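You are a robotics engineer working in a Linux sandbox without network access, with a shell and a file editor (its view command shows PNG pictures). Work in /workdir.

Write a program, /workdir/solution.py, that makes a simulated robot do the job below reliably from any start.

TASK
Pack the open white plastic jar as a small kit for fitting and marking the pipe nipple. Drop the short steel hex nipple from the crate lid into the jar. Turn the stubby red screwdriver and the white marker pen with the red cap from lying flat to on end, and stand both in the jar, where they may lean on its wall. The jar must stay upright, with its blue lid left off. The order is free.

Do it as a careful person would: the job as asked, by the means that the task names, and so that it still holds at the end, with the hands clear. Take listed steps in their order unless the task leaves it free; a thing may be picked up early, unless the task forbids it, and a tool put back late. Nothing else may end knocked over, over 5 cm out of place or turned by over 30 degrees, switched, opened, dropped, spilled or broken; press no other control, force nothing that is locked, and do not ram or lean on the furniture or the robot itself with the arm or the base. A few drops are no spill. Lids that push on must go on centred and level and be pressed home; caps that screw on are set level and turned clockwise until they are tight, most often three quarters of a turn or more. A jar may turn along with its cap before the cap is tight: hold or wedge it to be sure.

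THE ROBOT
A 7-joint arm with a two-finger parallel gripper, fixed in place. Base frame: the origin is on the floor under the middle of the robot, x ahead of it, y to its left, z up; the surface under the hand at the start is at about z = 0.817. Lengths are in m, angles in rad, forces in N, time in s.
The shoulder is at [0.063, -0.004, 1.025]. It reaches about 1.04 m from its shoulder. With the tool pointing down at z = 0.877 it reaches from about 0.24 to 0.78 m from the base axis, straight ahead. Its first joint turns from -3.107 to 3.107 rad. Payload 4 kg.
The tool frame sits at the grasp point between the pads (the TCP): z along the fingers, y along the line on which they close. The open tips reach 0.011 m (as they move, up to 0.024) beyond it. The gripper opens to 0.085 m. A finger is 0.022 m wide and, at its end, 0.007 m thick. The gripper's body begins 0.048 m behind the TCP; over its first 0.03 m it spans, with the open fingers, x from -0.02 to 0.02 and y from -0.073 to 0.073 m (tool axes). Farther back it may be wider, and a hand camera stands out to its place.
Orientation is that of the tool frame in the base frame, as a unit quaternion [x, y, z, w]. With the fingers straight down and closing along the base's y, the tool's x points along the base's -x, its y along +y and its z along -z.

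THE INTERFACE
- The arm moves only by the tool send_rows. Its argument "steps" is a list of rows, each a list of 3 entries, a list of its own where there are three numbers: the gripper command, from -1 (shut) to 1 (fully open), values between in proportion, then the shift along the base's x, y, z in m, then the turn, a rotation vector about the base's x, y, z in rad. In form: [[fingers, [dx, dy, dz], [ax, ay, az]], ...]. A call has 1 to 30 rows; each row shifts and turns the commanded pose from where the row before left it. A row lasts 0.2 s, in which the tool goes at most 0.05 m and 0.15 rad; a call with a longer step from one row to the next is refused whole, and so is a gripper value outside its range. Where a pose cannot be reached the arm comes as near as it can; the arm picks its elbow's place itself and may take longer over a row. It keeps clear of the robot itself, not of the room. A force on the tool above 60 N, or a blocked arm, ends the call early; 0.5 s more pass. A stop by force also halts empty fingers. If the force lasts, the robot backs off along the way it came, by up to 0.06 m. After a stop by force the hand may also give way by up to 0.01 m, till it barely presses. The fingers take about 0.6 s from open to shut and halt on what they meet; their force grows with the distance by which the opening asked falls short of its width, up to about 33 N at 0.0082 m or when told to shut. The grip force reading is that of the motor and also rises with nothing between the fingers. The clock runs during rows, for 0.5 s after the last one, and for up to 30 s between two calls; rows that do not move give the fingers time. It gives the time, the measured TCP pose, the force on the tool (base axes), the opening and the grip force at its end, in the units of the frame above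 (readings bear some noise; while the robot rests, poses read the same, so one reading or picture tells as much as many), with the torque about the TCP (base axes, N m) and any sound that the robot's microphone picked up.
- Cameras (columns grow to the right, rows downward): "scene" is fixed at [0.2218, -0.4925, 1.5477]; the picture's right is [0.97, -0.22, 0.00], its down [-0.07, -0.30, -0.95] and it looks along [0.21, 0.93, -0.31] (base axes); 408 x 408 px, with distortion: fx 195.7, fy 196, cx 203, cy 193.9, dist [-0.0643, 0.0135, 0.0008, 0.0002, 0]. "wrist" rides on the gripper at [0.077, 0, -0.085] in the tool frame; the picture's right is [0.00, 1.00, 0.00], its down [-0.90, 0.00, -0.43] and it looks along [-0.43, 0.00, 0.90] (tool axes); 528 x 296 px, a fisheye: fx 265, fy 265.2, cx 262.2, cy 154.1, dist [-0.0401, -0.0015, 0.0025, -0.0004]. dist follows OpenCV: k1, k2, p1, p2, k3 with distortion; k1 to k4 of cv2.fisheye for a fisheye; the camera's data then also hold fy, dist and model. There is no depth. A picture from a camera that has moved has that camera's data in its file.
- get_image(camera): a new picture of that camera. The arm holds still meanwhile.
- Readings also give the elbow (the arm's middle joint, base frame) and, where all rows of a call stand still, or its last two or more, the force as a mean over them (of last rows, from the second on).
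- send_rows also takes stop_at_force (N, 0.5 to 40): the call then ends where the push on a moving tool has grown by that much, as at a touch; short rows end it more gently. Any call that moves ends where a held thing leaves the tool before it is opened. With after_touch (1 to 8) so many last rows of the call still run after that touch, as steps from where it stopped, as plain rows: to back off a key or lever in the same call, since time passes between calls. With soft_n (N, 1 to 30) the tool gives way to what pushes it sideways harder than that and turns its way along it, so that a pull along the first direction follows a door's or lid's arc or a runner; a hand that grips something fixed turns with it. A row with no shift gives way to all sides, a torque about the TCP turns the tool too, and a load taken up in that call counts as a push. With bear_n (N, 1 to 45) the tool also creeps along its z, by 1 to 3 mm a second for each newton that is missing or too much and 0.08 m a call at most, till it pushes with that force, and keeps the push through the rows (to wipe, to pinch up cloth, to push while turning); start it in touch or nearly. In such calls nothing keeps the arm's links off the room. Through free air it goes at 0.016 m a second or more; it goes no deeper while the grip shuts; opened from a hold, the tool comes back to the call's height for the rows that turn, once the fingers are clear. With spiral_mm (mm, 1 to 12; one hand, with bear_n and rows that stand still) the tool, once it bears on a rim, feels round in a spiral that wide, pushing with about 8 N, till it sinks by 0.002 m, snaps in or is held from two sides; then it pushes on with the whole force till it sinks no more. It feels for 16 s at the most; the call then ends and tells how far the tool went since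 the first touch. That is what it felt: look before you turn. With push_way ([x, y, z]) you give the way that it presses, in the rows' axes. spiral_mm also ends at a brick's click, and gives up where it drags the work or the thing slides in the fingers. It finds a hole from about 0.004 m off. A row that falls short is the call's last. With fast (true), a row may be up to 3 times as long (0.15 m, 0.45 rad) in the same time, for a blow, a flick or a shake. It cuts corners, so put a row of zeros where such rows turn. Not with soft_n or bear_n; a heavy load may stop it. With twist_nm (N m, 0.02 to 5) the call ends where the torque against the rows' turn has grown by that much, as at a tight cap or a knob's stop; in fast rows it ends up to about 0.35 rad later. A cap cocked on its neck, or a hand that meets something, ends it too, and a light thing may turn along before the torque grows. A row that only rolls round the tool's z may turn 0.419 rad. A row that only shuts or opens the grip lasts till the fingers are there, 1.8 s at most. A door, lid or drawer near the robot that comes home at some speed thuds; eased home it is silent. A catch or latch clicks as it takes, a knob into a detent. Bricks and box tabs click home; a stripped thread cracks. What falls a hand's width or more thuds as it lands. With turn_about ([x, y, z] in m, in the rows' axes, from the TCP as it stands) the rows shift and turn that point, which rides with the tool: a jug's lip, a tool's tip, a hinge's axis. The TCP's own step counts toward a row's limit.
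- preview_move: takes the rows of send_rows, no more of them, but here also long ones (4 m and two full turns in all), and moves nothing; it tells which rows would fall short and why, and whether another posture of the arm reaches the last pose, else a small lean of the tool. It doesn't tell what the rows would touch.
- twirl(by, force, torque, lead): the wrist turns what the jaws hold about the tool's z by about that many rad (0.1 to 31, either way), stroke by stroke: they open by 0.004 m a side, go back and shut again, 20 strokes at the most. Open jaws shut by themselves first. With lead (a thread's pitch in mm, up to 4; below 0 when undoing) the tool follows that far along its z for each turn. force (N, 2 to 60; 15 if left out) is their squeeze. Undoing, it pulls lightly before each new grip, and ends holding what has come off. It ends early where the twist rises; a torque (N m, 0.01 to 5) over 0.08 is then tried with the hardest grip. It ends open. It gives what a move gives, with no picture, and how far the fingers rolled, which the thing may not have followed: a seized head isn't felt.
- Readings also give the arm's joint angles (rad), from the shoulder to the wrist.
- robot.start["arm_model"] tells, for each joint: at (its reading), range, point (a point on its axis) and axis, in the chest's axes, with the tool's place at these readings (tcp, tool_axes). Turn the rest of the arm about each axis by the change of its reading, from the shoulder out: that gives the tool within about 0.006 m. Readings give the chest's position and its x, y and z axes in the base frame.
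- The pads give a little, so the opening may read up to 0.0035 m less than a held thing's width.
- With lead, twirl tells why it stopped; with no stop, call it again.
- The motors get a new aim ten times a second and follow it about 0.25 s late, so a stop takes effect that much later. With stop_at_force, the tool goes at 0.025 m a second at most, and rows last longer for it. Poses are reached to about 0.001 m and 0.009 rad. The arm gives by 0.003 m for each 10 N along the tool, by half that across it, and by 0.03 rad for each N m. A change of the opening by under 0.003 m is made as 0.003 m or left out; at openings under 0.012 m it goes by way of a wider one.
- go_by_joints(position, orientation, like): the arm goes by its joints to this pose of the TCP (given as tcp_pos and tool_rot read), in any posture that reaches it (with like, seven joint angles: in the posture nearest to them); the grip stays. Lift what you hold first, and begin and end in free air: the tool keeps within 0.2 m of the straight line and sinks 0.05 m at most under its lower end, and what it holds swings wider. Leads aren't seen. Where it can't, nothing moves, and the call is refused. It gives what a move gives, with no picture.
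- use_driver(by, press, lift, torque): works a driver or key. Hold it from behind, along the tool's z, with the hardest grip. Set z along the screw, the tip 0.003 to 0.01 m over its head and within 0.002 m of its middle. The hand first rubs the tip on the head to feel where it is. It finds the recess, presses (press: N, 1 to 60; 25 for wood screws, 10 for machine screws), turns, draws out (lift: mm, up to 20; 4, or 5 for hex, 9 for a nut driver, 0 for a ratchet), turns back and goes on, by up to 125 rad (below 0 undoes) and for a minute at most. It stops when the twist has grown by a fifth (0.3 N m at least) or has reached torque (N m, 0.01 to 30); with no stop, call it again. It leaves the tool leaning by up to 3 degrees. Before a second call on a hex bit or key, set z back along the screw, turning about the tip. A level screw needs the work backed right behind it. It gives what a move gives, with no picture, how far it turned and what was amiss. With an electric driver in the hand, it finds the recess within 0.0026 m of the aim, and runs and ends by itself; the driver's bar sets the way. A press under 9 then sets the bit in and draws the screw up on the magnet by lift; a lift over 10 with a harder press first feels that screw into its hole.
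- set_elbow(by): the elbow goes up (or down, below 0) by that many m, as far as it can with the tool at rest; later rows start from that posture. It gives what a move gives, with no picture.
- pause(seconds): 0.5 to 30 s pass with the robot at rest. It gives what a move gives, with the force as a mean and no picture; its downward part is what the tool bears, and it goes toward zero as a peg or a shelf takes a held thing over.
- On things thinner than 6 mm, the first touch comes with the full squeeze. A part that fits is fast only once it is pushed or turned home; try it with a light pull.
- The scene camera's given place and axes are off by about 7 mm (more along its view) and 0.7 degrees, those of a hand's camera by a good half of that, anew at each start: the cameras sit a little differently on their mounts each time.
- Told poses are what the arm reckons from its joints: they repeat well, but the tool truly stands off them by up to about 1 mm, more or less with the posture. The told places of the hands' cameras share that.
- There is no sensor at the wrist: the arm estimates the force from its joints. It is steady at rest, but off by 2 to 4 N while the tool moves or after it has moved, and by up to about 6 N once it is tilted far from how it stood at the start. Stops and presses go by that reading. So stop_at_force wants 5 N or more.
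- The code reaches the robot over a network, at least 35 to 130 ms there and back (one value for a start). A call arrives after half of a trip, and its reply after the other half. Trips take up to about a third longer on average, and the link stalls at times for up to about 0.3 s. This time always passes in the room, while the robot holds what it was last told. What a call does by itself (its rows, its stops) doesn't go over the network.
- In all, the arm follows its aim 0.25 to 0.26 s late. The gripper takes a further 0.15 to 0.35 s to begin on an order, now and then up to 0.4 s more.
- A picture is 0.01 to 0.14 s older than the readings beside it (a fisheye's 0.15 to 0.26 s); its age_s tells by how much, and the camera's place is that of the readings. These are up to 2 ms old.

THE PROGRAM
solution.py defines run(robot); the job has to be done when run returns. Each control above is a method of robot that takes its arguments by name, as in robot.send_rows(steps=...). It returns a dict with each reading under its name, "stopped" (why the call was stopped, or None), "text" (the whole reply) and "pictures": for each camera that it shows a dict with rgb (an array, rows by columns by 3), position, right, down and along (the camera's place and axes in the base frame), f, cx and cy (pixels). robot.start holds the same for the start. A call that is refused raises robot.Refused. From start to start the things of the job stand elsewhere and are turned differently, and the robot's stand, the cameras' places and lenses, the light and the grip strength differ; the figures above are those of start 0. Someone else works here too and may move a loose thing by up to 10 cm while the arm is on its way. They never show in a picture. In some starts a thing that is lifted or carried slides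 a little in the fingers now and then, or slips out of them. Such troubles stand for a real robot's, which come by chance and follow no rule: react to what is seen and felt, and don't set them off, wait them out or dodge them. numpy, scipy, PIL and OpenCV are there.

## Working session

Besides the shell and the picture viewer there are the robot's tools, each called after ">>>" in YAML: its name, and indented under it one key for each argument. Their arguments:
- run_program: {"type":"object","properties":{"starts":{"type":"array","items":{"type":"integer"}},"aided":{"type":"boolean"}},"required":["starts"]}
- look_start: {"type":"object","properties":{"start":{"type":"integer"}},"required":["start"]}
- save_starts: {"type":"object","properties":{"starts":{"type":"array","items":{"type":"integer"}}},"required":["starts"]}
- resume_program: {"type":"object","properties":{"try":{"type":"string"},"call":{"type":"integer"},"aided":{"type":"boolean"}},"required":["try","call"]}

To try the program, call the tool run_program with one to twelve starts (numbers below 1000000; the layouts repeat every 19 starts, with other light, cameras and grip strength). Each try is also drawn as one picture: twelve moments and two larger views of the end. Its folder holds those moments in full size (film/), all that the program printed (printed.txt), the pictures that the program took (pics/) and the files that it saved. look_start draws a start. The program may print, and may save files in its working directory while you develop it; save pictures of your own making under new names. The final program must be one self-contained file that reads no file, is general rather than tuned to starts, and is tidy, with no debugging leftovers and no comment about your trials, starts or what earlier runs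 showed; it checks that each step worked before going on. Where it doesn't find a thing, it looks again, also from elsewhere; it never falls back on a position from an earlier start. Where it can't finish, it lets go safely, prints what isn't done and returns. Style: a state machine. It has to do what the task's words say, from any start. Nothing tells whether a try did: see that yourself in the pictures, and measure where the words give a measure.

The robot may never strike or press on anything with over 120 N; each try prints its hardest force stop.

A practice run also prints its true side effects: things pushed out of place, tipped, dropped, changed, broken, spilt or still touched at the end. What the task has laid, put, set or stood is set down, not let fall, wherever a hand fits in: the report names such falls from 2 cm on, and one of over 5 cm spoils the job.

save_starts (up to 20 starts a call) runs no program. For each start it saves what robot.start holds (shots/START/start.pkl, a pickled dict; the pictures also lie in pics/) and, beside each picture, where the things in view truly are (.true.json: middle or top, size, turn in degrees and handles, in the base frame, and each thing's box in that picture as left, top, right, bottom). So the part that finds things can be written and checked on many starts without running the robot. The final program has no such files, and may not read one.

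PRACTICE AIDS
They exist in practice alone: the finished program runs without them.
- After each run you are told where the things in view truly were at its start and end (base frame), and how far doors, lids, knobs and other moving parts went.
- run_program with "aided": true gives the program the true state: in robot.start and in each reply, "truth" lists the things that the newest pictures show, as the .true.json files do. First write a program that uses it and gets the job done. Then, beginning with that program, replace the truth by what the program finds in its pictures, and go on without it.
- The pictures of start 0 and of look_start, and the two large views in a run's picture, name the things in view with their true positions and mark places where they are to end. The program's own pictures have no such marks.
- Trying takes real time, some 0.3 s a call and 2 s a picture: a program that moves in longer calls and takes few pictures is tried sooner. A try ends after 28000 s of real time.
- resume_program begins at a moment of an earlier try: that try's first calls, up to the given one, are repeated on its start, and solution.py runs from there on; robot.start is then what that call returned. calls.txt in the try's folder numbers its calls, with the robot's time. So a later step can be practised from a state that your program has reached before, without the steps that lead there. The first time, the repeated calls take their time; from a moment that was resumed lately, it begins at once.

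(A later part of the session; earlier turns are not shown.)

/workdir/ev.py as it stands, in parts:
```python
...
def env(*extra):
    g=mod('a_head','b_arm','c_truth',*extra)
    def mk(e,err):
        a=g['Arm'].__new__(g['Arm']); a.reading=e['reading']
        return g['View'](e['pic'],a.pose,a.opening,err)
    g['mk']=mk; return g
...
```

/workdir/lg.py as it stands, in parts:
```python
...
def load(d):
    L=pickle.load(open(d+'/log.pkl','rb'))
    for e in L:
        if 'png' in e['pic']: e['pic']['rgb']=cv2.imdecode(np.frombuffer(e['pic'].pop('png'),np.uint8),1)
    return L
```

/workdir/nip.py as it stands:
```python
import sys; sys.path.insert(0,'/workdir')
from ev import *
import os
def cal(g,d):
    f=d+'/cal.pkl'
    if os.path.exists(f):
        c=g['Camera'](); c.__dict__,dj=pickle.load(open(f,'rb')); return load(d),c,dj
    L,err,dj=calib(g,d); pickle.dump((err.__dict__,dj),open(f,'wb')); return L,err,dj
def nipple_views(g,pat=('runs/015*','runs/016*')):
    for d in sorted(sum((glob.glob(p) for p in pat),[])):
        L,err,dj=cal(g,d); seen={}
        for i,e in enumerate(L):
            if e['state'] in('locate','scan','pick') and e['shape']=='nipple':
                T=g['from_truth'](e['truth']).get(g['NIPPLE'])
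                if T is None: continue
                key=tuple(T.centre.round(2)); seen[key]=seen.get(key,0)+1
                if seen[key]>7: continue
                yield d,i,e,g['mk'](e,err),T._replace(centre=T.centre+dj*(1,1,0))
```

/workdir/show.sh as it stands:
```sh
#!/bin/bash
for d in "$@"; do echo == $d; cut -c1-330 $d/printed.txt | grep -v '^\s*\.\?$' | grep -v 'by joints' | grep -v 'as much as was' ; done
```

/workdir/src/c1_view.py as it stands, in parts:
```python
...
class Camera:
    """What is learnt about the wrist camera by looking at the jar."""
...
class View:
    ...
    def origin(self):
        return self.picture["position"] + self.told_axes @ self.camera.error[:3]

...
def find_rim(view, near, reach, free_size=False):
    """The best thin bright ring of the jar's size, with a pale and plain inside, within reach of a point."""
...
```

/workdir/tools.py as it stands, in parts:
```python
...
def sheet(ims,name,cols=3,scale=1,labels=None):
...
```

>>> run_program:
  starts: [16,17,18,20,21,22,23,24]
  aided: true

```text
start 16: the program ran to its end; ended at 321 s after 194 calls; force stops 0; side effects: none; picture: runs/018_start16/film.png
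truly, at the start (base frame, m): steel hex nipple middle [0.732, 0.231, 0.81], turned 88.0 degrees; white parts jar middle [0.376, 0.162, 0.861], turned -15.0 degrees; stubby screwdriver middle [0.464, -0.035, 0.833], turned -88.0 degrees; marker pen middle [0.461, 0.42, 0.826], turned -90.0 degrees; marker cap middle [0.409, 0.419, 0.825], turned -90.0 degrees
truly, at the end (base frame, m): white parts jar middle [0.36, 0.086, 0.861], turned -16.0 degrees; stubby screwdriver middle [0.358, 0.094, 0.869], turned -81.0 degrees; marker cap middle [0.356, 0.059, 0.934], turned 160.0 degrees; adjustable spanner middle [0.64, -0.04, 0.808], turned -65.0 degrees; 53 mm O-ring middle [0.616, 0.233, 0.804], turned -90.0 degrees; flat flange gasket middle [0.617, 0.235, 0.801], turned -90.0 degrees; 9 x 16 x 3.5 mm stem seal middle [0.622, 0.241, 0.803], turned -90.0 degrees; 45 mm O-ring middle [0.624, 0.246, 0.808], turned -90.0 degrees
.0] 3} {mar err [-0.6, 0.5, 3.1] 2}
[190 321s cpu0.0] finish 
All three things are in the jar.



                                                                                                                                                                                                                                                                                                                                                                                                                                                                                                                                                                                                                                                                                                                                                                                                                                                                                                                                                                                                                                                                                                                                                                                                                                                                                                                                                                                                      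                                                                                                                                                                                                                                                                                                                                                                                                                                                                                                                                                                                                                                                                                                                                                                                                                                                                                                                                                                                                                                                                                          .

start 17: the program ran to its end; ended at 256 s after 157 calls; force stops 0; side effects: none; picture: runs/018_start17/film.png
truly, at the start (base frame, m): steel hex nipple middle [0.682, 0.181, 0.81], turned 88.0 degrees; white parts jar middle [0.276, 0.166, 0.861], turned -92.0 degrees; stubby screwdriver middle [0.376, -0.124, 0.833], turned -151.0 degrees; marker pen middle [0.411, 0.37, 0.826], turned -90.0 degrees; marker cap middle [0.359, 0.369, 0.825], turned -90.0 degrees; 45 mm O-ring middle [0.574, 0.196, 0.808], turned -90.0 degrees; 53 mm O-ring middle [0.566, 0.183, 0.804], turned -90.0 degrees; 28 x 50 x 5 mm rod seal middle [0.578, 0.297, 0.804], turned -90.0 degrees; flat flange gasket middle [0.567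, 0.185, 0.801], turned -90.0 degrees; 46 mm O-ring middle [0.599, 0.299, 0.815], turned -91.0 degrees; 28 x 50 x 7 mm rod seal middle [0.596, 0.293, 0.81], turned -90.0 degrees; 64 mm O-ring middle [0.571, 0.377, 0.817], turned -90.0 degrees; 43 x 59 x 6.5 mm piston seal middle [0.565, 0.376, 0.812], turned -90.0 degrees; grey rubber washer middle [0.584, 0.295, 0.801], turned -90.0 degrees; rod seal bag middle [0.596, 0.287, 0.805]; o-ring bag middle [0.595, 0.185, 0.804]
truly, at the end (base frame, m): steel hex nipple middle [0.263, 0.156, 0.831], turned -117.0 degrees; white parts jar middle [0.275, 0.168, 0.861], turned -91.0 degrees; stubby screwdriver middle [0.268, 0.172, 0.869], turned -33.0 degrees; marker cap middle [0.292, 0.165, 0.934], turned -166.0 degrees; 53 mm O-ring middle [0.566, 0.183, 0.804], turned -90.0 degrees; flat flange gasket middle [0.567, 0.185, 0.801], turned -90.0 degrees; 45 mm O-ring middle [0.574, 0.196, 0.808], turned -90.0 degrees; 9 x 16 x 3.5 mm stem seal middle [0.572, 0.191, 0.803], turned -90.0 degrees; o-ring bag middle [0.595, 0.185, 0.804]; 14 mm O-ring middle [0.614, 0.17, 0.802], turned -90.0 degrees; 14 mm O-ring middle [0.614, 0.185, 0.802], turned -90.0 degrees; 28 x 50 x 5 mm rod seal middle [0.578, 0.297, 0.804], turned -90.0 degrees; small o-ring bag middle [0.62, 0.185, 0.802]; grey rubber washer middle [0.584, 0.295, 0.801], turned -90.0 degrees; 28 x 50 x 7 mm rod seal middle [0.596, 0.293, 0.81], turned -90.0 degrees; 46 mm O-ring middle [0.599, 0.299, 0.815], turned -91.0 degrees
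.0] 1} {mar err [-0.6, 2.1, 3.2] 2}
[156 256s cpu0.0] finish 
All three things are in the jar.



                                                                                                                                                                                                                                                                                                                                                                                                                                                                                                                                                                                                                                                                                                                                                                                                                                                                                                                                                                                                                                                                                                                                                                                                                                                                                                                                                                                                                                                                                                                                                                                                                                                                                                                                                                                                                                                                                                                                                                                                                                                                                                                                                                                                                                                                                                                                                                                              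                                                                                                  .

start 18: the program ran to its end; ended at 337 s after 183 calls; force stops 0; side effects: none; picture: runs/018_start18/film.png
truly, at the start (base frame, m): steel hex nipple middle [0.682, 0.231, 0.81], turned 88.0 degrees; white parts jar middle [0.275, 0.266, 0.861], turned 106.0 degrees; stubby screwdriver middle [0.36, -0.027, 0.833], turned 144.0 degrees; marker pen middle [0.411, 0.42, 0.826], turned -90.0 degrees; adjustable spanner middle [0.59, -0.04, 0.808], turned -65.0 degrees; steel parts dish middle [0.73, -0.17, 0.821], turned -90.0 degrees; rag middle [0.618, -0.343, 0.813], its own corners [[0.635, -0.334, 0.801], [0.704, -0.404, 0.801], [0.573, -0.454, 0.822], [0.535, -0.306, 0.801]], 49% lying open; pressure switch middle [0.77, -0.05, 0.83], turned -90.0 degrees
truly, at the end (base frame, m): steel hex nipple middle [0.264, 0.24, 0.831], turned -91.0 degrees; white parts jar middle [0.27, 0.261, 0.861], turned 105.0 degrees; stubby screwdriver middle [0.278, 0.255, 0.869], turned 145.0 degrees; marker pen middle [0.257, 0.267, 0.882], turned -159.0 degrees; marker cap middle [0.256, 0.266, 0.934], turned -159.0 degrees; 53 mm O-ring middle [0.566, 0.233, 0.804], turned -90.0 degrees; flat flange gasket middle [0.567, 0.235, 0.801], turned -90.0 degrees; 45 mm O-ring middle [0.574, 0.246, 0.808], turned -90.0 degrees; 9 x 16 x 3.5 mm stem seal middle [0.572, 0.241, 0.803], turned -90.0 degrees; o-ring bag middle [0.595, 0.235, 0.804]; 28 x 50 x 5 mm rod seal middle [0.578, 0.347, 0.804], turned -90.0 degrees; grey rubber washer middle [0.584, 0.345, 0.801], turned -90.0 degrees; 28 x 50 x 7 mm rod seal middle [0.596, 0.343, 0.81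], turned -90.0 degrees; 46 mm O-ring middle [0.599, 0.349, 0.815], turned -91.0 degrees; 14 mm O-ring middle [0.614, 0.22, 0.802], turned -90.0 degrees; 14 mm O-ring middle [0.614, 0.235, 0.802], turned -90.0 degrees
.8] 1} {mar err [-2.7, 0.1, 1.6] 2}
[183 337s cpu0.0] finish 
All three things are in the jar.



                                                                                                                                                                                                                                                                                                                                                                                                                                                                                                                                                                                                                                                                                                                                                                                                                                                                                                                                                                                                                                                                                                                                                                                                                                                                                                                                                                                                                                                                                                                                                                                                                                                                                                                                                                                                                                                                                                                                                                                                                                                                                                                                                                    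                                                                                                                                                                                                                                                                                                                            .

start 20: the program ran to its end; ended at 203 s after 131 calls; force stops 0; side effects: none; picture: runs/018_start20/film.png
truly, at the start (base frame, m): steel hex nipple middle [0.732, 0.281, 0.81], turned 88.0 degrees; white parts jar middle [0.348, 0.34, 0.861], turned 111.0 degrees; stubby screwdriver middle [0.46, 0.072, 0.833], turned -55.0 degrees; marker pen middle [0.461, 0.47, 0.826], turned -90.0 degrees; marker cap middle [0.409, 0.469, 0.825], turned -90.0 degrees
truly, at the end (base frame, m): steel hex nipple middle [0.321, 0.331, 0.839], turned 95.0 degrees; white parts jar middle [0.34, 0.339, 0.861], turned 107.0 degrees; stubby screwdriver middle [0.332, 0.343, 0.869], turned -29.0 degrees; marker pen middle [0.358, 0.337, 0.882], turned -168.0 degrees; marker cap middle [0.357, 0.337, 0.934], turned -168.0 degrees; 53 mm O-ring middle [0.616, 0.283, 0.804], turned -90.0 degrees; 45 mm O-ring middle [0.624, 0.296, 0.808], turned -90.0 degrees; flat flange gasket middle [0.617, 0.285, 0.801], turned -90.0 degrees; 9 x 16 x 3.5 mm stem seal middle [0.622, 0.291, 0.803], turned -90.0 degrees; 28 x 50 x 5 mm rod seal middle [0.628, 0.397, 0.804], turned -90.0 degrees; o-ring bag middle [0.645, 0.285, 0.804]; grey rubber washer middle [0.634, 0.395, 0.801], turned -90.0 degrees; 28 x 50 x 7 mm rod seal middle [0.646, 0.393, 0.81], turned -90.0 degrees; 46 mm O-ring middle [0.649, 0.399, 0.815], turned -91.0 degrees; rod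 seal bag middle [0.646, 0.387, 0.804]; 43 x 59 x 6.5 mm piston seal middle [0.615, 0.476, 0.812], turned -90.0 degrees
.4] 1} {mar err [-0.6, 0.8, 2.1] 1}
[131 203s cpu0.0] finish 
All three things are in the jar.



                                                                                                                                                                                                                                                                                                                                                                                                                                                                                                                                                                                                                                                                                                                                                                                                                                                                                                                                                                                                                                                                                                                                                                                                                                                                                                                                                                                                                                                                                                                                                                                                                                                                                                                                                                                                                                                                                                                                                                                                                                                                                                                                                                                                                                                                      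                                                                                                                                                                                                                          .

start 21: the program ran to its end; ended at 202 s after 131 calls; force stops 0; side effects: none; picture: runs/018_start21/film.png
truly, at the start (base frame, m): steel hex nipple middle [0.732, 0.282, 0.81], turned 88.0 degrees; white parts jar middle [0.321, 0.272, 0.861], turned 75.0 degrees; stubby screwdriver middle [0.509, 0.218, 0.833], turned 132.0 degrees; marker pen middle [0.461, 0.47, 0.826], turned -90.0 degrees; marker cap middle [0.409, 0.469, 0.825], turned -90.0 degrees
truly, at the end (base frame, m): steel hex nipple middle [0.299, 0.271, 0.839], turned 113.0 degrees; white parts jar middle [0.316, 0.273, 0.861], turned 73.0 degrees; stubby screwdriver middle [0.325, 0.269, 0.869], turned 156.0 degrees; marker pen middle [0.316, 0.288, 0.882], turned -162.0 degrees; marker cap middle [0.315, 0.288, 0.934], turned -162.0 degrees; 53 mm O-ring middle [0.616, 0.283, 0.804], turned -90.0 degrees; flat flange gasket middle [0.616, 0.285, 0.801], turned -90.0 degrees; 45 mm O-ring middle [0.624, 0.296, 0.808], turned -90.0 degrees; 9 x 16 x 3.5 mm stem seal middle [0.622, 0.291, 0.803], turned -90.0 degrees; o-ring bag middle [0.645, 0.285, 0.804]; 28 x 50 x 5 mm rod seal middle [0.628, 0.397, 0.804], turned -90.0 degrees; 14 mm O-ring middle [0.664, 0.285, 0.802], turned -90.0 degrees; small o-ring bag middle [0.67, 0.285, 0.802]; grey rubber washer middle [0.634, 0.395, 0.801], turned -90.0 degrees; 28 x 50 x 7 mm rod seal middle [0.646, 0.394, 0.81], turned -90.0 degrees; 46 mm O-ring middle [0.649, 0.399, 0.815], turned -91.0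 degrees
.2] 1} {mar err [-0.2, 2.7, 2.6] 3}
[131 202s cpu0.0] finish 
All three things are in the jar.



                                                                                                                                                                                                                                                                                                                                                                                                                                                                                                                                                                                                                                                                                                                                                                                                                                                                                                                                                                                                                                                                                                                                                                                                                                                                                                                                                                                                                                                                                                                                                                                                                                                                                                                                                                                                                                                                                                                                                                                                                                                                                                                                                                                                                                                                                                                                                                                     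                                                                                                           .

start 22: the program ran to its end; ended at 279 s after 182 calls; force stops 0; side effects: none; picture: runs/018_start22/film.png
truly, at the start (base frame, m): steel hex nipple middle [0.682, 0.281, 0.81], turned 88.0 degrees; white parts jar middle [0.384, 0.264, 0.861], turned 14.0 degrees; stubby screwdriver middle [0.456, 0.142, 0.833], turned 39.0 degrees; marker pen middle [0.411, 0.47, 0.826], turned -90.0 degrees
truly, at the end (base frame, m): steel hex nipple middle [0.366, 0.234, 0.831], turned -118.0 degrees; white parts jar middle [0.378, 0.258, 0.861], turned 12.0 degrees; stubby screwdriver middle [0.384, 0.25, 0.869], turned 124.0 degrees; marker pen middle [0.372, 0.27, 0.882], turned -177.0 degrees; marker cap middle [0.371, 0.27, 0.934], turned -177.0 degrees; 53 mm O-ring middle [0.566, 0.283, 0.804], turned -90.0 degrees; flat flange gasket middle [0.567, 0.285, 0.801], turned -90.0 degrees; 45 mm O-ring middle [0.574, 0.296, 0.808], turned -90.0 degrees; 9 x 16 x 3.5 mm stem seal middle [0.572, 0.291, 0.803], turned -90.0 degrees; o-ring bag middle [0.595, 0.285, 0.804]; small o-ring bag middle [0.62, 0.285, 0.802]; 28 x 50 x 5 mm rod seal middle [0.578, 0.397, 0.804], turned -90.0 degrees; 28 x 50 x 7 mm rod seal middle [0.596, 0.393, 0.81], turned -90.0 degrees; 46 mm O-ring middle [0.599, 0.399, 0.815], turned -91.0 degrees; grey rubber washer middle [0.584, 0.395, 0.801], turned -90.0 degrees; rod seal bag middle [0.596, 0.387, 0.804]
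.0] 2} {mar err [0.4, -0.2, 2.1] 2}
[181 279s cpu0.0] finish 
All three things are in the jar.



                                                                                                                                                                                                                                                                                                                                                                                                                                                                                                                                                                                                                                                                                                                                                                                                                                                                                                                                                                                                                                                                                                                                                                                                                                                                                                                                                                                                                                                                                                                                                                                                                                                                                                                                                                                                                                                                                                                                                                                                                                                                                                                                                                                                                                                                                                                                                                                              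                                                                                                  .

start 23: the program ran to its end; ended at 226 s after 138 calls; force stops 0; side effects: none; picture: runs/018_start23/film.png
truly, at the start (base frame, m): steel hex nipple middle [0.682, 0.181, 0.81], turned 88.0 degrees; white parts jar middle [0.365, 0.227, 0.861], turned -97.0 degrees; stubby screwdriver middle [0.362, -0.182, 0.833], turned -127.0 degrees; marker pen middle [0.411, 0.37, 0.826], turned -90.0 degrees; marker cap middle [0.359, 0.369, 0.825], turned -90.0 degrees
truly, at the end (base frame, m): steel hex nipple middle [0.36, 0.245, 0.831], turned 78.0 degrees; white parts jar middle [0.365, 0.228, 0.861], turned -97.0 degrees; stubby screwdriver middle [0.361, 0.235, 0.869], turned -58.0 degrees; marker pen middle [0.356, 0.204, 0.882], turned -177.0 degrees; marker cap middle [0.355, 0.204, 0.934], turned -177.0 degrees; 53 mm O-ring middle [0.566, 0.183, 0.804], turned -90.0 degrees; 45 mm O-ring middle [0.574, 0.196, 0.808], turned -90.0 degrees; flat flange gasket middle [0.567, 0.185, 0.801], turned -90.0 degrees; 9 x 16 x 3.5 mm stem seal middle [0.572, 0.191, 0.803], turned -90.0 degrees; o-ring bag middle [0.595, 0.185, 0.804]; 28 x 50 x 5 mm rod seal middle [0.578, 0.297, 0.804], turned -90.0 degrees; 46 mm O-ring middle [0.599, 0.299, 0.815], turned -91.0 degrees; 28 x 50 x 7 mm rod seal middle [0.596, 0.293, 0.81], turned -90.0 degrees; grey rubber washer middle [0.584, 0.295, 0.801], turned -90.0 degrees; 14 mm O-ring middle [0.614, 0.17, 0.802], turned -90.0 degrees; rod seal bag middle [0.596, 0.287, 0.804]
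0.6] 1} {mar err [1.7, 2.8, 2.1] 1}
[138 226s cpu0.0] finish 
All three things are in the jar.



                                                                                                                                                                                                                                                                                                                                                                                                                                                                                                                                                                                                                                                                                                                                                                                                                                                                                                                                                                                                                                                                                                                                                                                                                                                                                                                                                                                                                                                                                                                                                                                                                                                                                                                                                                                                                                                                                                                                                                                                                                                                                                                                                                                                                                                                                                                                                                                              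                                                                                                  .

start 24: the program ran to its end; ended at 253 s after 160 calls; force stops 0; side effects: none; picture: runs/018_start24/film.png
truly, at the start (base frame, m): steel hex nipple middle [0.682, 0.232, 0.81], turned 88.0 degrees; white parts jar middle [0.282, 0.236, 0.861], turned -12.0 degrees; stubby screwdriver middle [0.501, 0.128, 0.833], turned 19.0 degrees; marker pen middle [0.411, 0.42, 0.826], turned -90.0 degrees
truly, at the end (base frame, m): steel hex nipple middle [0.272, 0.212, 0.831], turned 67.0 degrees; white parts jar middle [0.283, 0.235, 0.861], turned -13.0 degrees; stubby screwdriver middle [0.29, 0.228, 0.869], turned 131.0 degrees; marker pen middle [0.273, 0.243, 0.882], turned -160.0 degrees; marker cap middle [0.271, 0.243, 0.934], turned -160.0 degrees; 53 mm O-ring middle [0.566, 0.233, 0.804], turned -90.0 degrees; flat flange gasket middle [0.566, 0.235, 0.801], turned -90.0 degrees; 45 mm O-ring middle [0.574, 0.246, 0.808], turned -90.0 degrees; 9 x 16 x 3.5 mm stem seal middle [0.572, 0.241, 0.803], turned -90.0 degrees; o-ring bag middle [0.595, 0.235, 0.804]; 28 x 50 x 5 mm rod seal middle [0.578, 0.347, 0.804], turned -90.0 degrees; 14 mm O-ring middle [0.614, 0.22, 0.802], turned -90.0 degrees; 14 mm O-ring middle [0.614, 0.235, 0.802], turned -90.0 degrees; grey rubber washer middle [0.584, 0.345, 0.801], turned -90.0 degrees; small o-ring bag middle [0.62, 0.235, 0.802]; 28 x 50 x 7 mm rod seal middle [0.596, 0.344, 0.81], turned -90.0 degrees
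.7] 1} {mar err [-0.1, 1.0, 2.0] 3}
[160 253s cpu0.0] finish 
All three things are in the jar.



                                                                                                                                                                                                                                                                                                                                                                                                                                                                                                                                                                                                                                                                                                                                                                                                                                                                                                                                                                                                                                                                                                                                                                                                                                                                                                                                                                                                                                                                                                                                                                                                                                                                                                                                                                                                                                                                                                                                                                                                                                                                                                                                                                                                                                                                                                                                                                                              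                                                                                                  .
```

```bash
cd /workdir; cp solution.py sol_debug_018.py; ./show.sh runs/018_start16 runs/018_start18 | cut -c1-250; ./show.sh runs/018_start{17,20,21,22,23,24} | grep -E '==|call|slip|inspect jar.*mar c|inspect jar [^|]*$' | cut -c1-290
```

```text
== runs/018_start16
[1 6s cpu0.0] begin 
[5 10s cpu0.9] survey 
[7 13s cpu0.5] survey 
[11 20s cpu0.9] survey 
[15 26s cpu0.5] survey 
[26 51s cpu1.1] calibrate 
    call 27 send_rows |  | SHORT [0.05, 0.3877, 1.0245] 0.0853 [0.3, -1.1, 0.3] [0.489, 0.199, -1.581, 2.084, 0.857, 0.923, -1.487]
    call 30 send_rows |  | SHORT [0.0491, 0.3874, 1.024] 0.0853 [0.8, -1.1, -0.6] [0.496, 0.195, -1.578, 2.087, 0.862, 0.922, -1.487]
[31 62s cpu0.1] survey 
[36 76s cpu0.6] survey 
[47 100s cpu1.0] calibrate 
[57 117s cpu1.8] locate nip c=[0.7337, 0.2305, 0.8105] hd=0 pitch=0 jar [0.37   0.0815] {nip err [1.7, -0.5, 0.5] 2}
[57 117s cpu0.0] plan [0.0, 180.0, -15.0, 0.034] lay None
[66 128s cpu0.2] pick w 0.0239 load nip c=[0.0, 0.0, 0.0182] hd=0 pitch=15 at nip c=[0.7337, 0.2305, 0.8105] hd=0 pitch=0 {nip err [1.7, -0.5, 0.5] 2}
[70 134s cpu0.2] carry w 0.0239 load nip c=[0.0, 0.0, 0.0182] hd=0 pitch=15
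[75 141s cpu0.0] drop nip c=[0.375, 0.0804, 0.8742] hd=-18 pitch=-15 off [ 0.0057 -0.0011] tilt 0 yaw 162 entry 0 0
[89 156s cpu0.4] inspect jar [0.359  0.0841] nip c=[0.351, 0.0861, 0.8315] hd=165 pitch=0 {nip err [0.0, -0.9, 0.5] 0}
[99 167s cpu0.9] locate scr c=[0.4631, -0.0361, 0.8305] hd=91 pitch=6 jar [0.359  0.0841] {scr err [-0.9, -1.1, -0.3] 1}
[99 167s cpu0.1] plan [0.02, 0.0, 0.0, 0.053] lay scr c=[0.4702, 0.0023, 0.8305] hd=-112 pitch=6
[108 180s cpu0.3] pick w 0.0356 load scr c=[0.0196, -0.0, 0.0123] hd=179 pitch=-7 at scr c=[0.4633, -0.0357, 0.8305] hd=91 pitch=6 {scr err [-0.7, -0.7, -0.3] 1}
[109 186s cpu0.0] turn 
[113 192s cpu0.0] set_down 
[123 206s cpu0.9] locate scr c=[0.4682, 0.0017, 0.8305] hd=-111 pitch=6 jar [0.359  0.0841] {scr err [-0.8, -1.3, -0.3] 1}
[123 206s cpu0.0] plan [0.028, 0.0, -52.0, 0.056] lay None
[132 220s cpu0.2] pick w 0.0356 load scr c=[0.0144, -0.0, 0.0358] hd=-180 pitch=-58 at scr c=[0.4686, 0.0028, 0.8305] hd=-111 pitch=6 {scr err [-0.4, -0.2, -0.3] 1}
[136 230s cpu1.1] carry w 0.0356 load scr c=[0.0156, 0.0008, 0.0345] hd=-179 pitch=-59
[144 247s cpu0.1] stand scr c=[0.3586, 0.0889, 0.8701] hd=94 pitch=85 off [0.     0.0041] tilt 25 yaw 100 entry 11 7
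[152 258s cpu2.5] inspect jar [0.3591 0.0848] nip c=[0.3511, 0.0868, 0.8315] hd=165 pitch=0 | scr c=[0.3571, 0.0964, 0.8682] hd=101 pitch=75 {nip err [0.1, -14.2, 0.5] 19} {scr err [-0.5, 0.6, -0.1] 2}
[162 273s cpu0.7] locate mar c=[0.454, 0.4184, 0.826] hd=-180 pitch=0 jar [0.3591 0.0848] {mar err [-1.5, -1.5, 0.1] 1}
[162 273s cpu0.1] plan [0.04, 0.0, -40.0, 0.038] lay None
[171 285s cpu0.3] pick w 0.0200 load mar c=[0.0307, -0.0, 0.0502] hd=-180 pitch=-40 at mar c=[0.4546, 0.4184, 0.826] hd=-179 pitch=0 {mar err [-0.9, -1.5, 0.1] 1}
[175 294s cpu1.1] carry w 0.0200 load mar c=[0.031, 0.0008, 0.0527] hd=-179 pitch=-41
[181 306s cpu0.1] stand mar c=[0.3568, 0.0616, 0.8873] hd=-20 pitch=89 off [-0.0019 -0.0237] tilt 49 yaw 90 entry 49 -0
[189 318s cpu2.3] inspect jar [0.3592 0.0847] nip c=[0.3512, 0.0867, 0.8315] hd=165 pitch=0 | scr c=[0.3573, 0.0964, 0.8682] hd=101 pitch=76 | mar c=[0.3563, 0.0595, 0.8906] hd=-102 pitch=89 {nip err [-0.8, -14.3, 0.5] 19} {scr err [-0.5, 0.5, -0.0] 
[190 321s cpu0.0] finish 
All three things are in the jar.
== runs/018_start18
[1 9s cpu0.0] begin 
[3 10s cpu0.4] survey 
[5 13s cpu0.6] survey 
[7 17s cpu0.6] survey 
[12 27s cpu1.0] survey 
[15 43s cpu0.6] survey 
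[20 55s cpu0.9] survey 
[26 81s cpu0.6] survey 
[37 103s cpu0.7] calibrate 
[49 122s cpu2.9] locate nip c=[0.6813, 0.2328, 0.8105] hd=0 pitch=0 jar [0.2731 0.2657] {nip err [-0.7, 1.8, 0.5] 2}
[49 122s cpu0.0] plan [0.0, 0.0, 0.0, 0.034] lay None
[58 138s cpu0.2] pick w 0.0242 load nip c=[-0.0002, 0.0, 0.0156] hd=-180 pitch=0 at nip c=[0.6813, 0.2328, 0.8105] hd=0 pitch=0 {nip err [-0.7, 1.8, 0.5] 2}
[62 145s cpu0.2] carry w 0.0242 load nip c=[-0.0002, 0.0, 0.0156] hd=-180 pitch=0
[67 152s cpu0.0] drop nip c=[0.2681, 0.2663, 0.8771] hd=-10 pitch=0 off [-0.0054  0.0008] tilt 0 yaw 350 entry 0 0
[76 165s cpu0.4] inspect jar [0.2674 0.2613] nip c=[0.2604, 0.2393, 0.8315] hd=172 pitch=0 {nip err [-3.6, -0.7, 0.5] 6}
[95 193s cpu1.7] locate scr c=[0.3578, -0.0261, 0.8305] hd=-37 pitch=6 jar [0.2678 0.2616] {scr err [-2.2, 0.9, -0.3] 1}
[95 193s cpu0.1] plan [0.02, 0.0, 0.0, 0.053] lay scr c=[0.3493, -0.003, 0.8305] hd=-95 pitch=6
[104 209s cpu0.3] pick w 0.0351 load scr c=[0.0199, -0.0, 0.0119] hd=180 pitch=-7 at scr c=[0.3589, -0.0268, 0.8305] hd=-37 pitch=6 {scr err [-1.1, 0.2, -0.3] 1}
[105 213s cpu0.0] turn 
[109 218s cpu0.0] set_down 
[118 230s cpu1.0] locate scr c=[0.3475, -0.0017, 0.8305] hd=-95 pitch=6 jar [0.2678 0.2616] {scr err [-2.5, 1.3, -0.3] 1}
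[118 230s cpu0.1] plan [0.028, 0.0, -52.0, 0.056] lay None
[127 246s cpu0.4] pick w 0.0355 load scr c=[0.0146, -0.0, 0.0361] hd=180 pitch=-59 at scr c=[0.3484, -0.0018, 0.8305] hd=-94 pitch=6 {scr err [-1.6, 1.2, -0.3] 0}
[131 253s cpu0.8] carry w 0.0355 load scr c=[0.0156, -0.0002, 0.0358] hd=180 pitch=-57
[137 264s cpu0.1] stand scr c=[0.2725, 0.2575, 0.8686] hd=-29 pitch=85 off [ 0.0035 -0.0032] tilt 28 yaw 330 entry 28 0
[146 277s cpu1.4] inspect jar [0.2678 0.2603] nip c=[0.2618, 0.2393, 0.8315] hd=0 pitch=0 | scr c=[0.2773, 0.253, 0.869] hd=-33 pitch=76 {nip err [-2.2, -0.7, 0.5] 1} {scr err [-2.4, -0.8, 0.7] 2}
[155 288s cpu0.7] locate mar c=[0.4023, 0.4191, 0.826] hd=-180 pitch=0 jar [0.2678 0.2603] {mar err [-3.2, -0.8, 0.1] 1}
[155 288s cpu0.1] plan [0.04, 0.0, -40.0, 0.038] lay None
[164 302s cpu0.4] pick w 0.0199 load mar c=[0.0299, -0.0, 0.0493] hd=180 pitch=-40 at mar c=[0.4037, 0.4193, 0.826] hd=-179 pitch=0 {mar err [-1.8, -0.6, 0.1] 1}
[168 309s cpu1.0] carry w 0.0199 load mar c=[0.0293, 0.0003, 0.0518] hd=-179 pitch=-42
[174 321s cpu0.1] stand mar c=[0.2546, 0.2694, 0.8883] hd=19 pitch=90 off [-0.0136  0.0084] tilt 48 yaw 130 entry 48 -0
[182 332s cpu3.2] inspect jar [0.2677 0.2603] nip c=[0.2617, 0.2383, 0.8315] hd=172 pitch=0 | scr c=[0.2774, 0.2529, 0.8691] hd=-33 pitch=76 | mar c=[0.2541, 0.267, 0.8891] hd=-71 pitch=89 {nip err [-2.3, -1.7, 0.5] 6} {scr err [-2.3, -0.9, 0.8] 1} {
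[183 337s cpu0.0] finish 
All three things are in the jar.
== runs/018_start17
[53 98s cpu0.3] inspect jar [0.2764 0.1668] nip c=[0.2644, 0.1558, 0.8315] hd=150 pitch=0 {nip err [0.4, -0.2, 0.5] 2}
    call 110 send_rows | stopped in row 3: the held thing left the tool; the commanded pose is  |  [0.3498, 0.3692, 0.8686] 0.0 [0.6, 1.0, -2.1] 
The marker slipped out of the fingers.
[155 250s cpu3.8] inspect jar [0.2758 0.1686] nip c=[0.2628, 0.1556, 0.8315] hd=150 pitch=0 | scr c=[0.2658, 0.1747, 0.8692] hd=151 pitch=76 | mar c=[0.2923, 0.1671, 0.8907] hd=-52 pitch=89 {nip err [-0.2, -0.4, 0.5] 3} {scr err [-0.5, 1.6, 1.0] 1} {mar err [-0.6, 2.1, 3.2] 2}
== runs/018_start20
[53 84s cpu0.5] inspect jar [0.3408 0.338 ] nip c=[0.3268, 0.328, 0.8315] hd=165 pitch=0 {nip err [4.8, -2.0, -7.5] 90}
[130 198s cpu2.9] inspect jar [0.34   0.3387] nip c=[0.326, 0.3287, 0.8315] hd=165 pitch=0 | scr c=[0.3296, 0.3448, 0.8686] hd=153 pitch=76 | mar c=[0.3573, 0.3378, 0.8896] hd=-89 pitch=89 {nip err [5.0, -2.3, -7.5] 90} {scr err [-0.6, 0.7, 0.4] 1} {mar err [-0.6, 0.8, 2.1] 1}
== runs/018_start21
[54 86s cpu0.4] inspect jar [0.3145 0.274 ] nip c=[0.2935, 0.275, 0.8315] hd=142 pitch=0 {nip err [-4.5, 5.0, -7.5] 90}
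[130 198s cpu3.3] inspect jar [0.3162 0.2746] nip c=[0.2952, 0.2756, 0.8315] hd=142 pitch=0 | scr c=[0.3275, 0.2692, 0.8695] hd=-22 pitch=77 | mar c=[0.3157, 0.2907, 0.8901] hd=-53 pitch=88 {nip err [-3.8, 4.6, -7.5] 90} {scr err [0.6, 1.2, 1.2] 1} {mar err [-0.2, 2.7, 2.6] 3}
== runs/018_start22
[53 88s cpu0.4] inspect jar [0.3799 0.2583] nip c=[0.3689, 0.2353, 0.8315] hd=158 pitch=0 {nip err [1.9, 0.3, 0.5] 3}
    call 98 send_rows |  | SHORT [0.4303, 0.2499, 1.0309] 0.0355 [-1.1, 0.7, -0.8] [3.06, -0.799, 1.616, 1.484, 0.899, 1.738, 0.593]
    call 135 send_rows | stopped in row 4: the held thing left the tool; the commanded pose is  |  [0.3556, 0.4615, 0.971] 0.0 [-1.6, 0.2, 1.1] 
The marker slipped out of the fingers.
[180 275s cpu2.9] inspect jar [0.3797 0.257 ] nip c=[0.3687, 0.234, 0.8315] hd=158 pitch=0 | scr c=[0.3864, 0.2467, 0.8693] hd=-57 pitch=77 | mar c=[0.3723, 0.2698, 0.8896] hd=-65 pitch=89 {nip err [2.7, -0.0, 0.5] 5} {scr err [1.4, -1.8, 1.0] 2} {mar err [0.4, -0.2, 2.1] 2}
== runs/018_start23
[53 89s cpu0.4] inspect jar [0.3657 0.2283] nip c=[0.3597, 0.2323, 0.8315] hd=158 pitch=0 {nip err [0.7, 1.3, 0.5] 2}
[137 221s cpu3.3] inspect jar [0.3656 0.229 ] nip c=[0.3596, 0.233, 0.8315] hd=158 pitch=0 | scr c=[0.3594, 0.2392, 0.8688] hd=122 pitch=76 | mar c=[0.3576, 0.2068, 0.8896] hd=-118 pitch=89 {nip err [-0.4, -12.0, 0.5] 10} {scr err [-0.4, 2.6, 0.6] 1} {mar err [1.7, 2.8, 2.1] 1}
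== runs/018_start24
[59 104s cpu0.5] inspect jar [0.2822 0.2356] nip c=[0.2712, 0.2126, 0.8315] hd=158 pitch=0 {nip err [0.2, 1.6, 0.5] 0}
    call 78 send_rows | stopped in row 14: the held thing left the tool; the commanded pose is |  [0.4591, 0.1062, 0.8731] 0.0 [0.2, 1.6, -0.3] 
The screwdriver slipped out of the fingers.
[87 141s cpu1.2] inspect jar [0.2823 0.2354] nip c=[0.2723, 0.2134, 0.8315] hd=165 pitch=0 {nip err [1.3, 2.4, 0.5] 8}
[159 249s cpu3.3] inspect jar [0.2834 0.2353] nip c=[0.2734, 0.2133, 0.8315] hd=165 pitch=0 | scr c=[0.2915, 0.2264, 0.869] hd=-48 pitch=76 | mar c=[0.2727, 0.244, 0.8895] hd=-77 pitch=88 {nip err [1.4, 1.3, 0.5] 8} {scr err [0.2, -0.2, 0.7] 1} {mar err [-0.1, 1.0, 2.0] 3}
```

```bash
cd /workdir && cat > tmp/u1.py <<'E'
from nip import *
g=env('c1_view','c2_rod','c3_nipple','c_eyes','d_plan'); globals().update({k:v for k,v in g.items() if k[0]!='_'})
ims=[];lab=[]
for d in ('runs/018_start16','runs/018_start18'):
    L=load(d)
    for i,e in enumerate(L):
        if e['state']=='survey':
            v=mk(e,Camera()); r=find_rim(v,v.origin,.25,True); im=e['pic']['rgb'].copy()
            if r:
                for p in r.pixels: cv2.circle(im,tuple(p.astype(int).tolist()),1,(0,255,0),-1)
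            ims.append(im); lab.append('%d %s %s'%(i,r and '%.2f'%r.share,v.origin.round(2)))
sheet(ims,'tmp/s.png',5,scale=.72,labels=lab)
E
python3 tmp/u1.py
```

```text
(no output)
```

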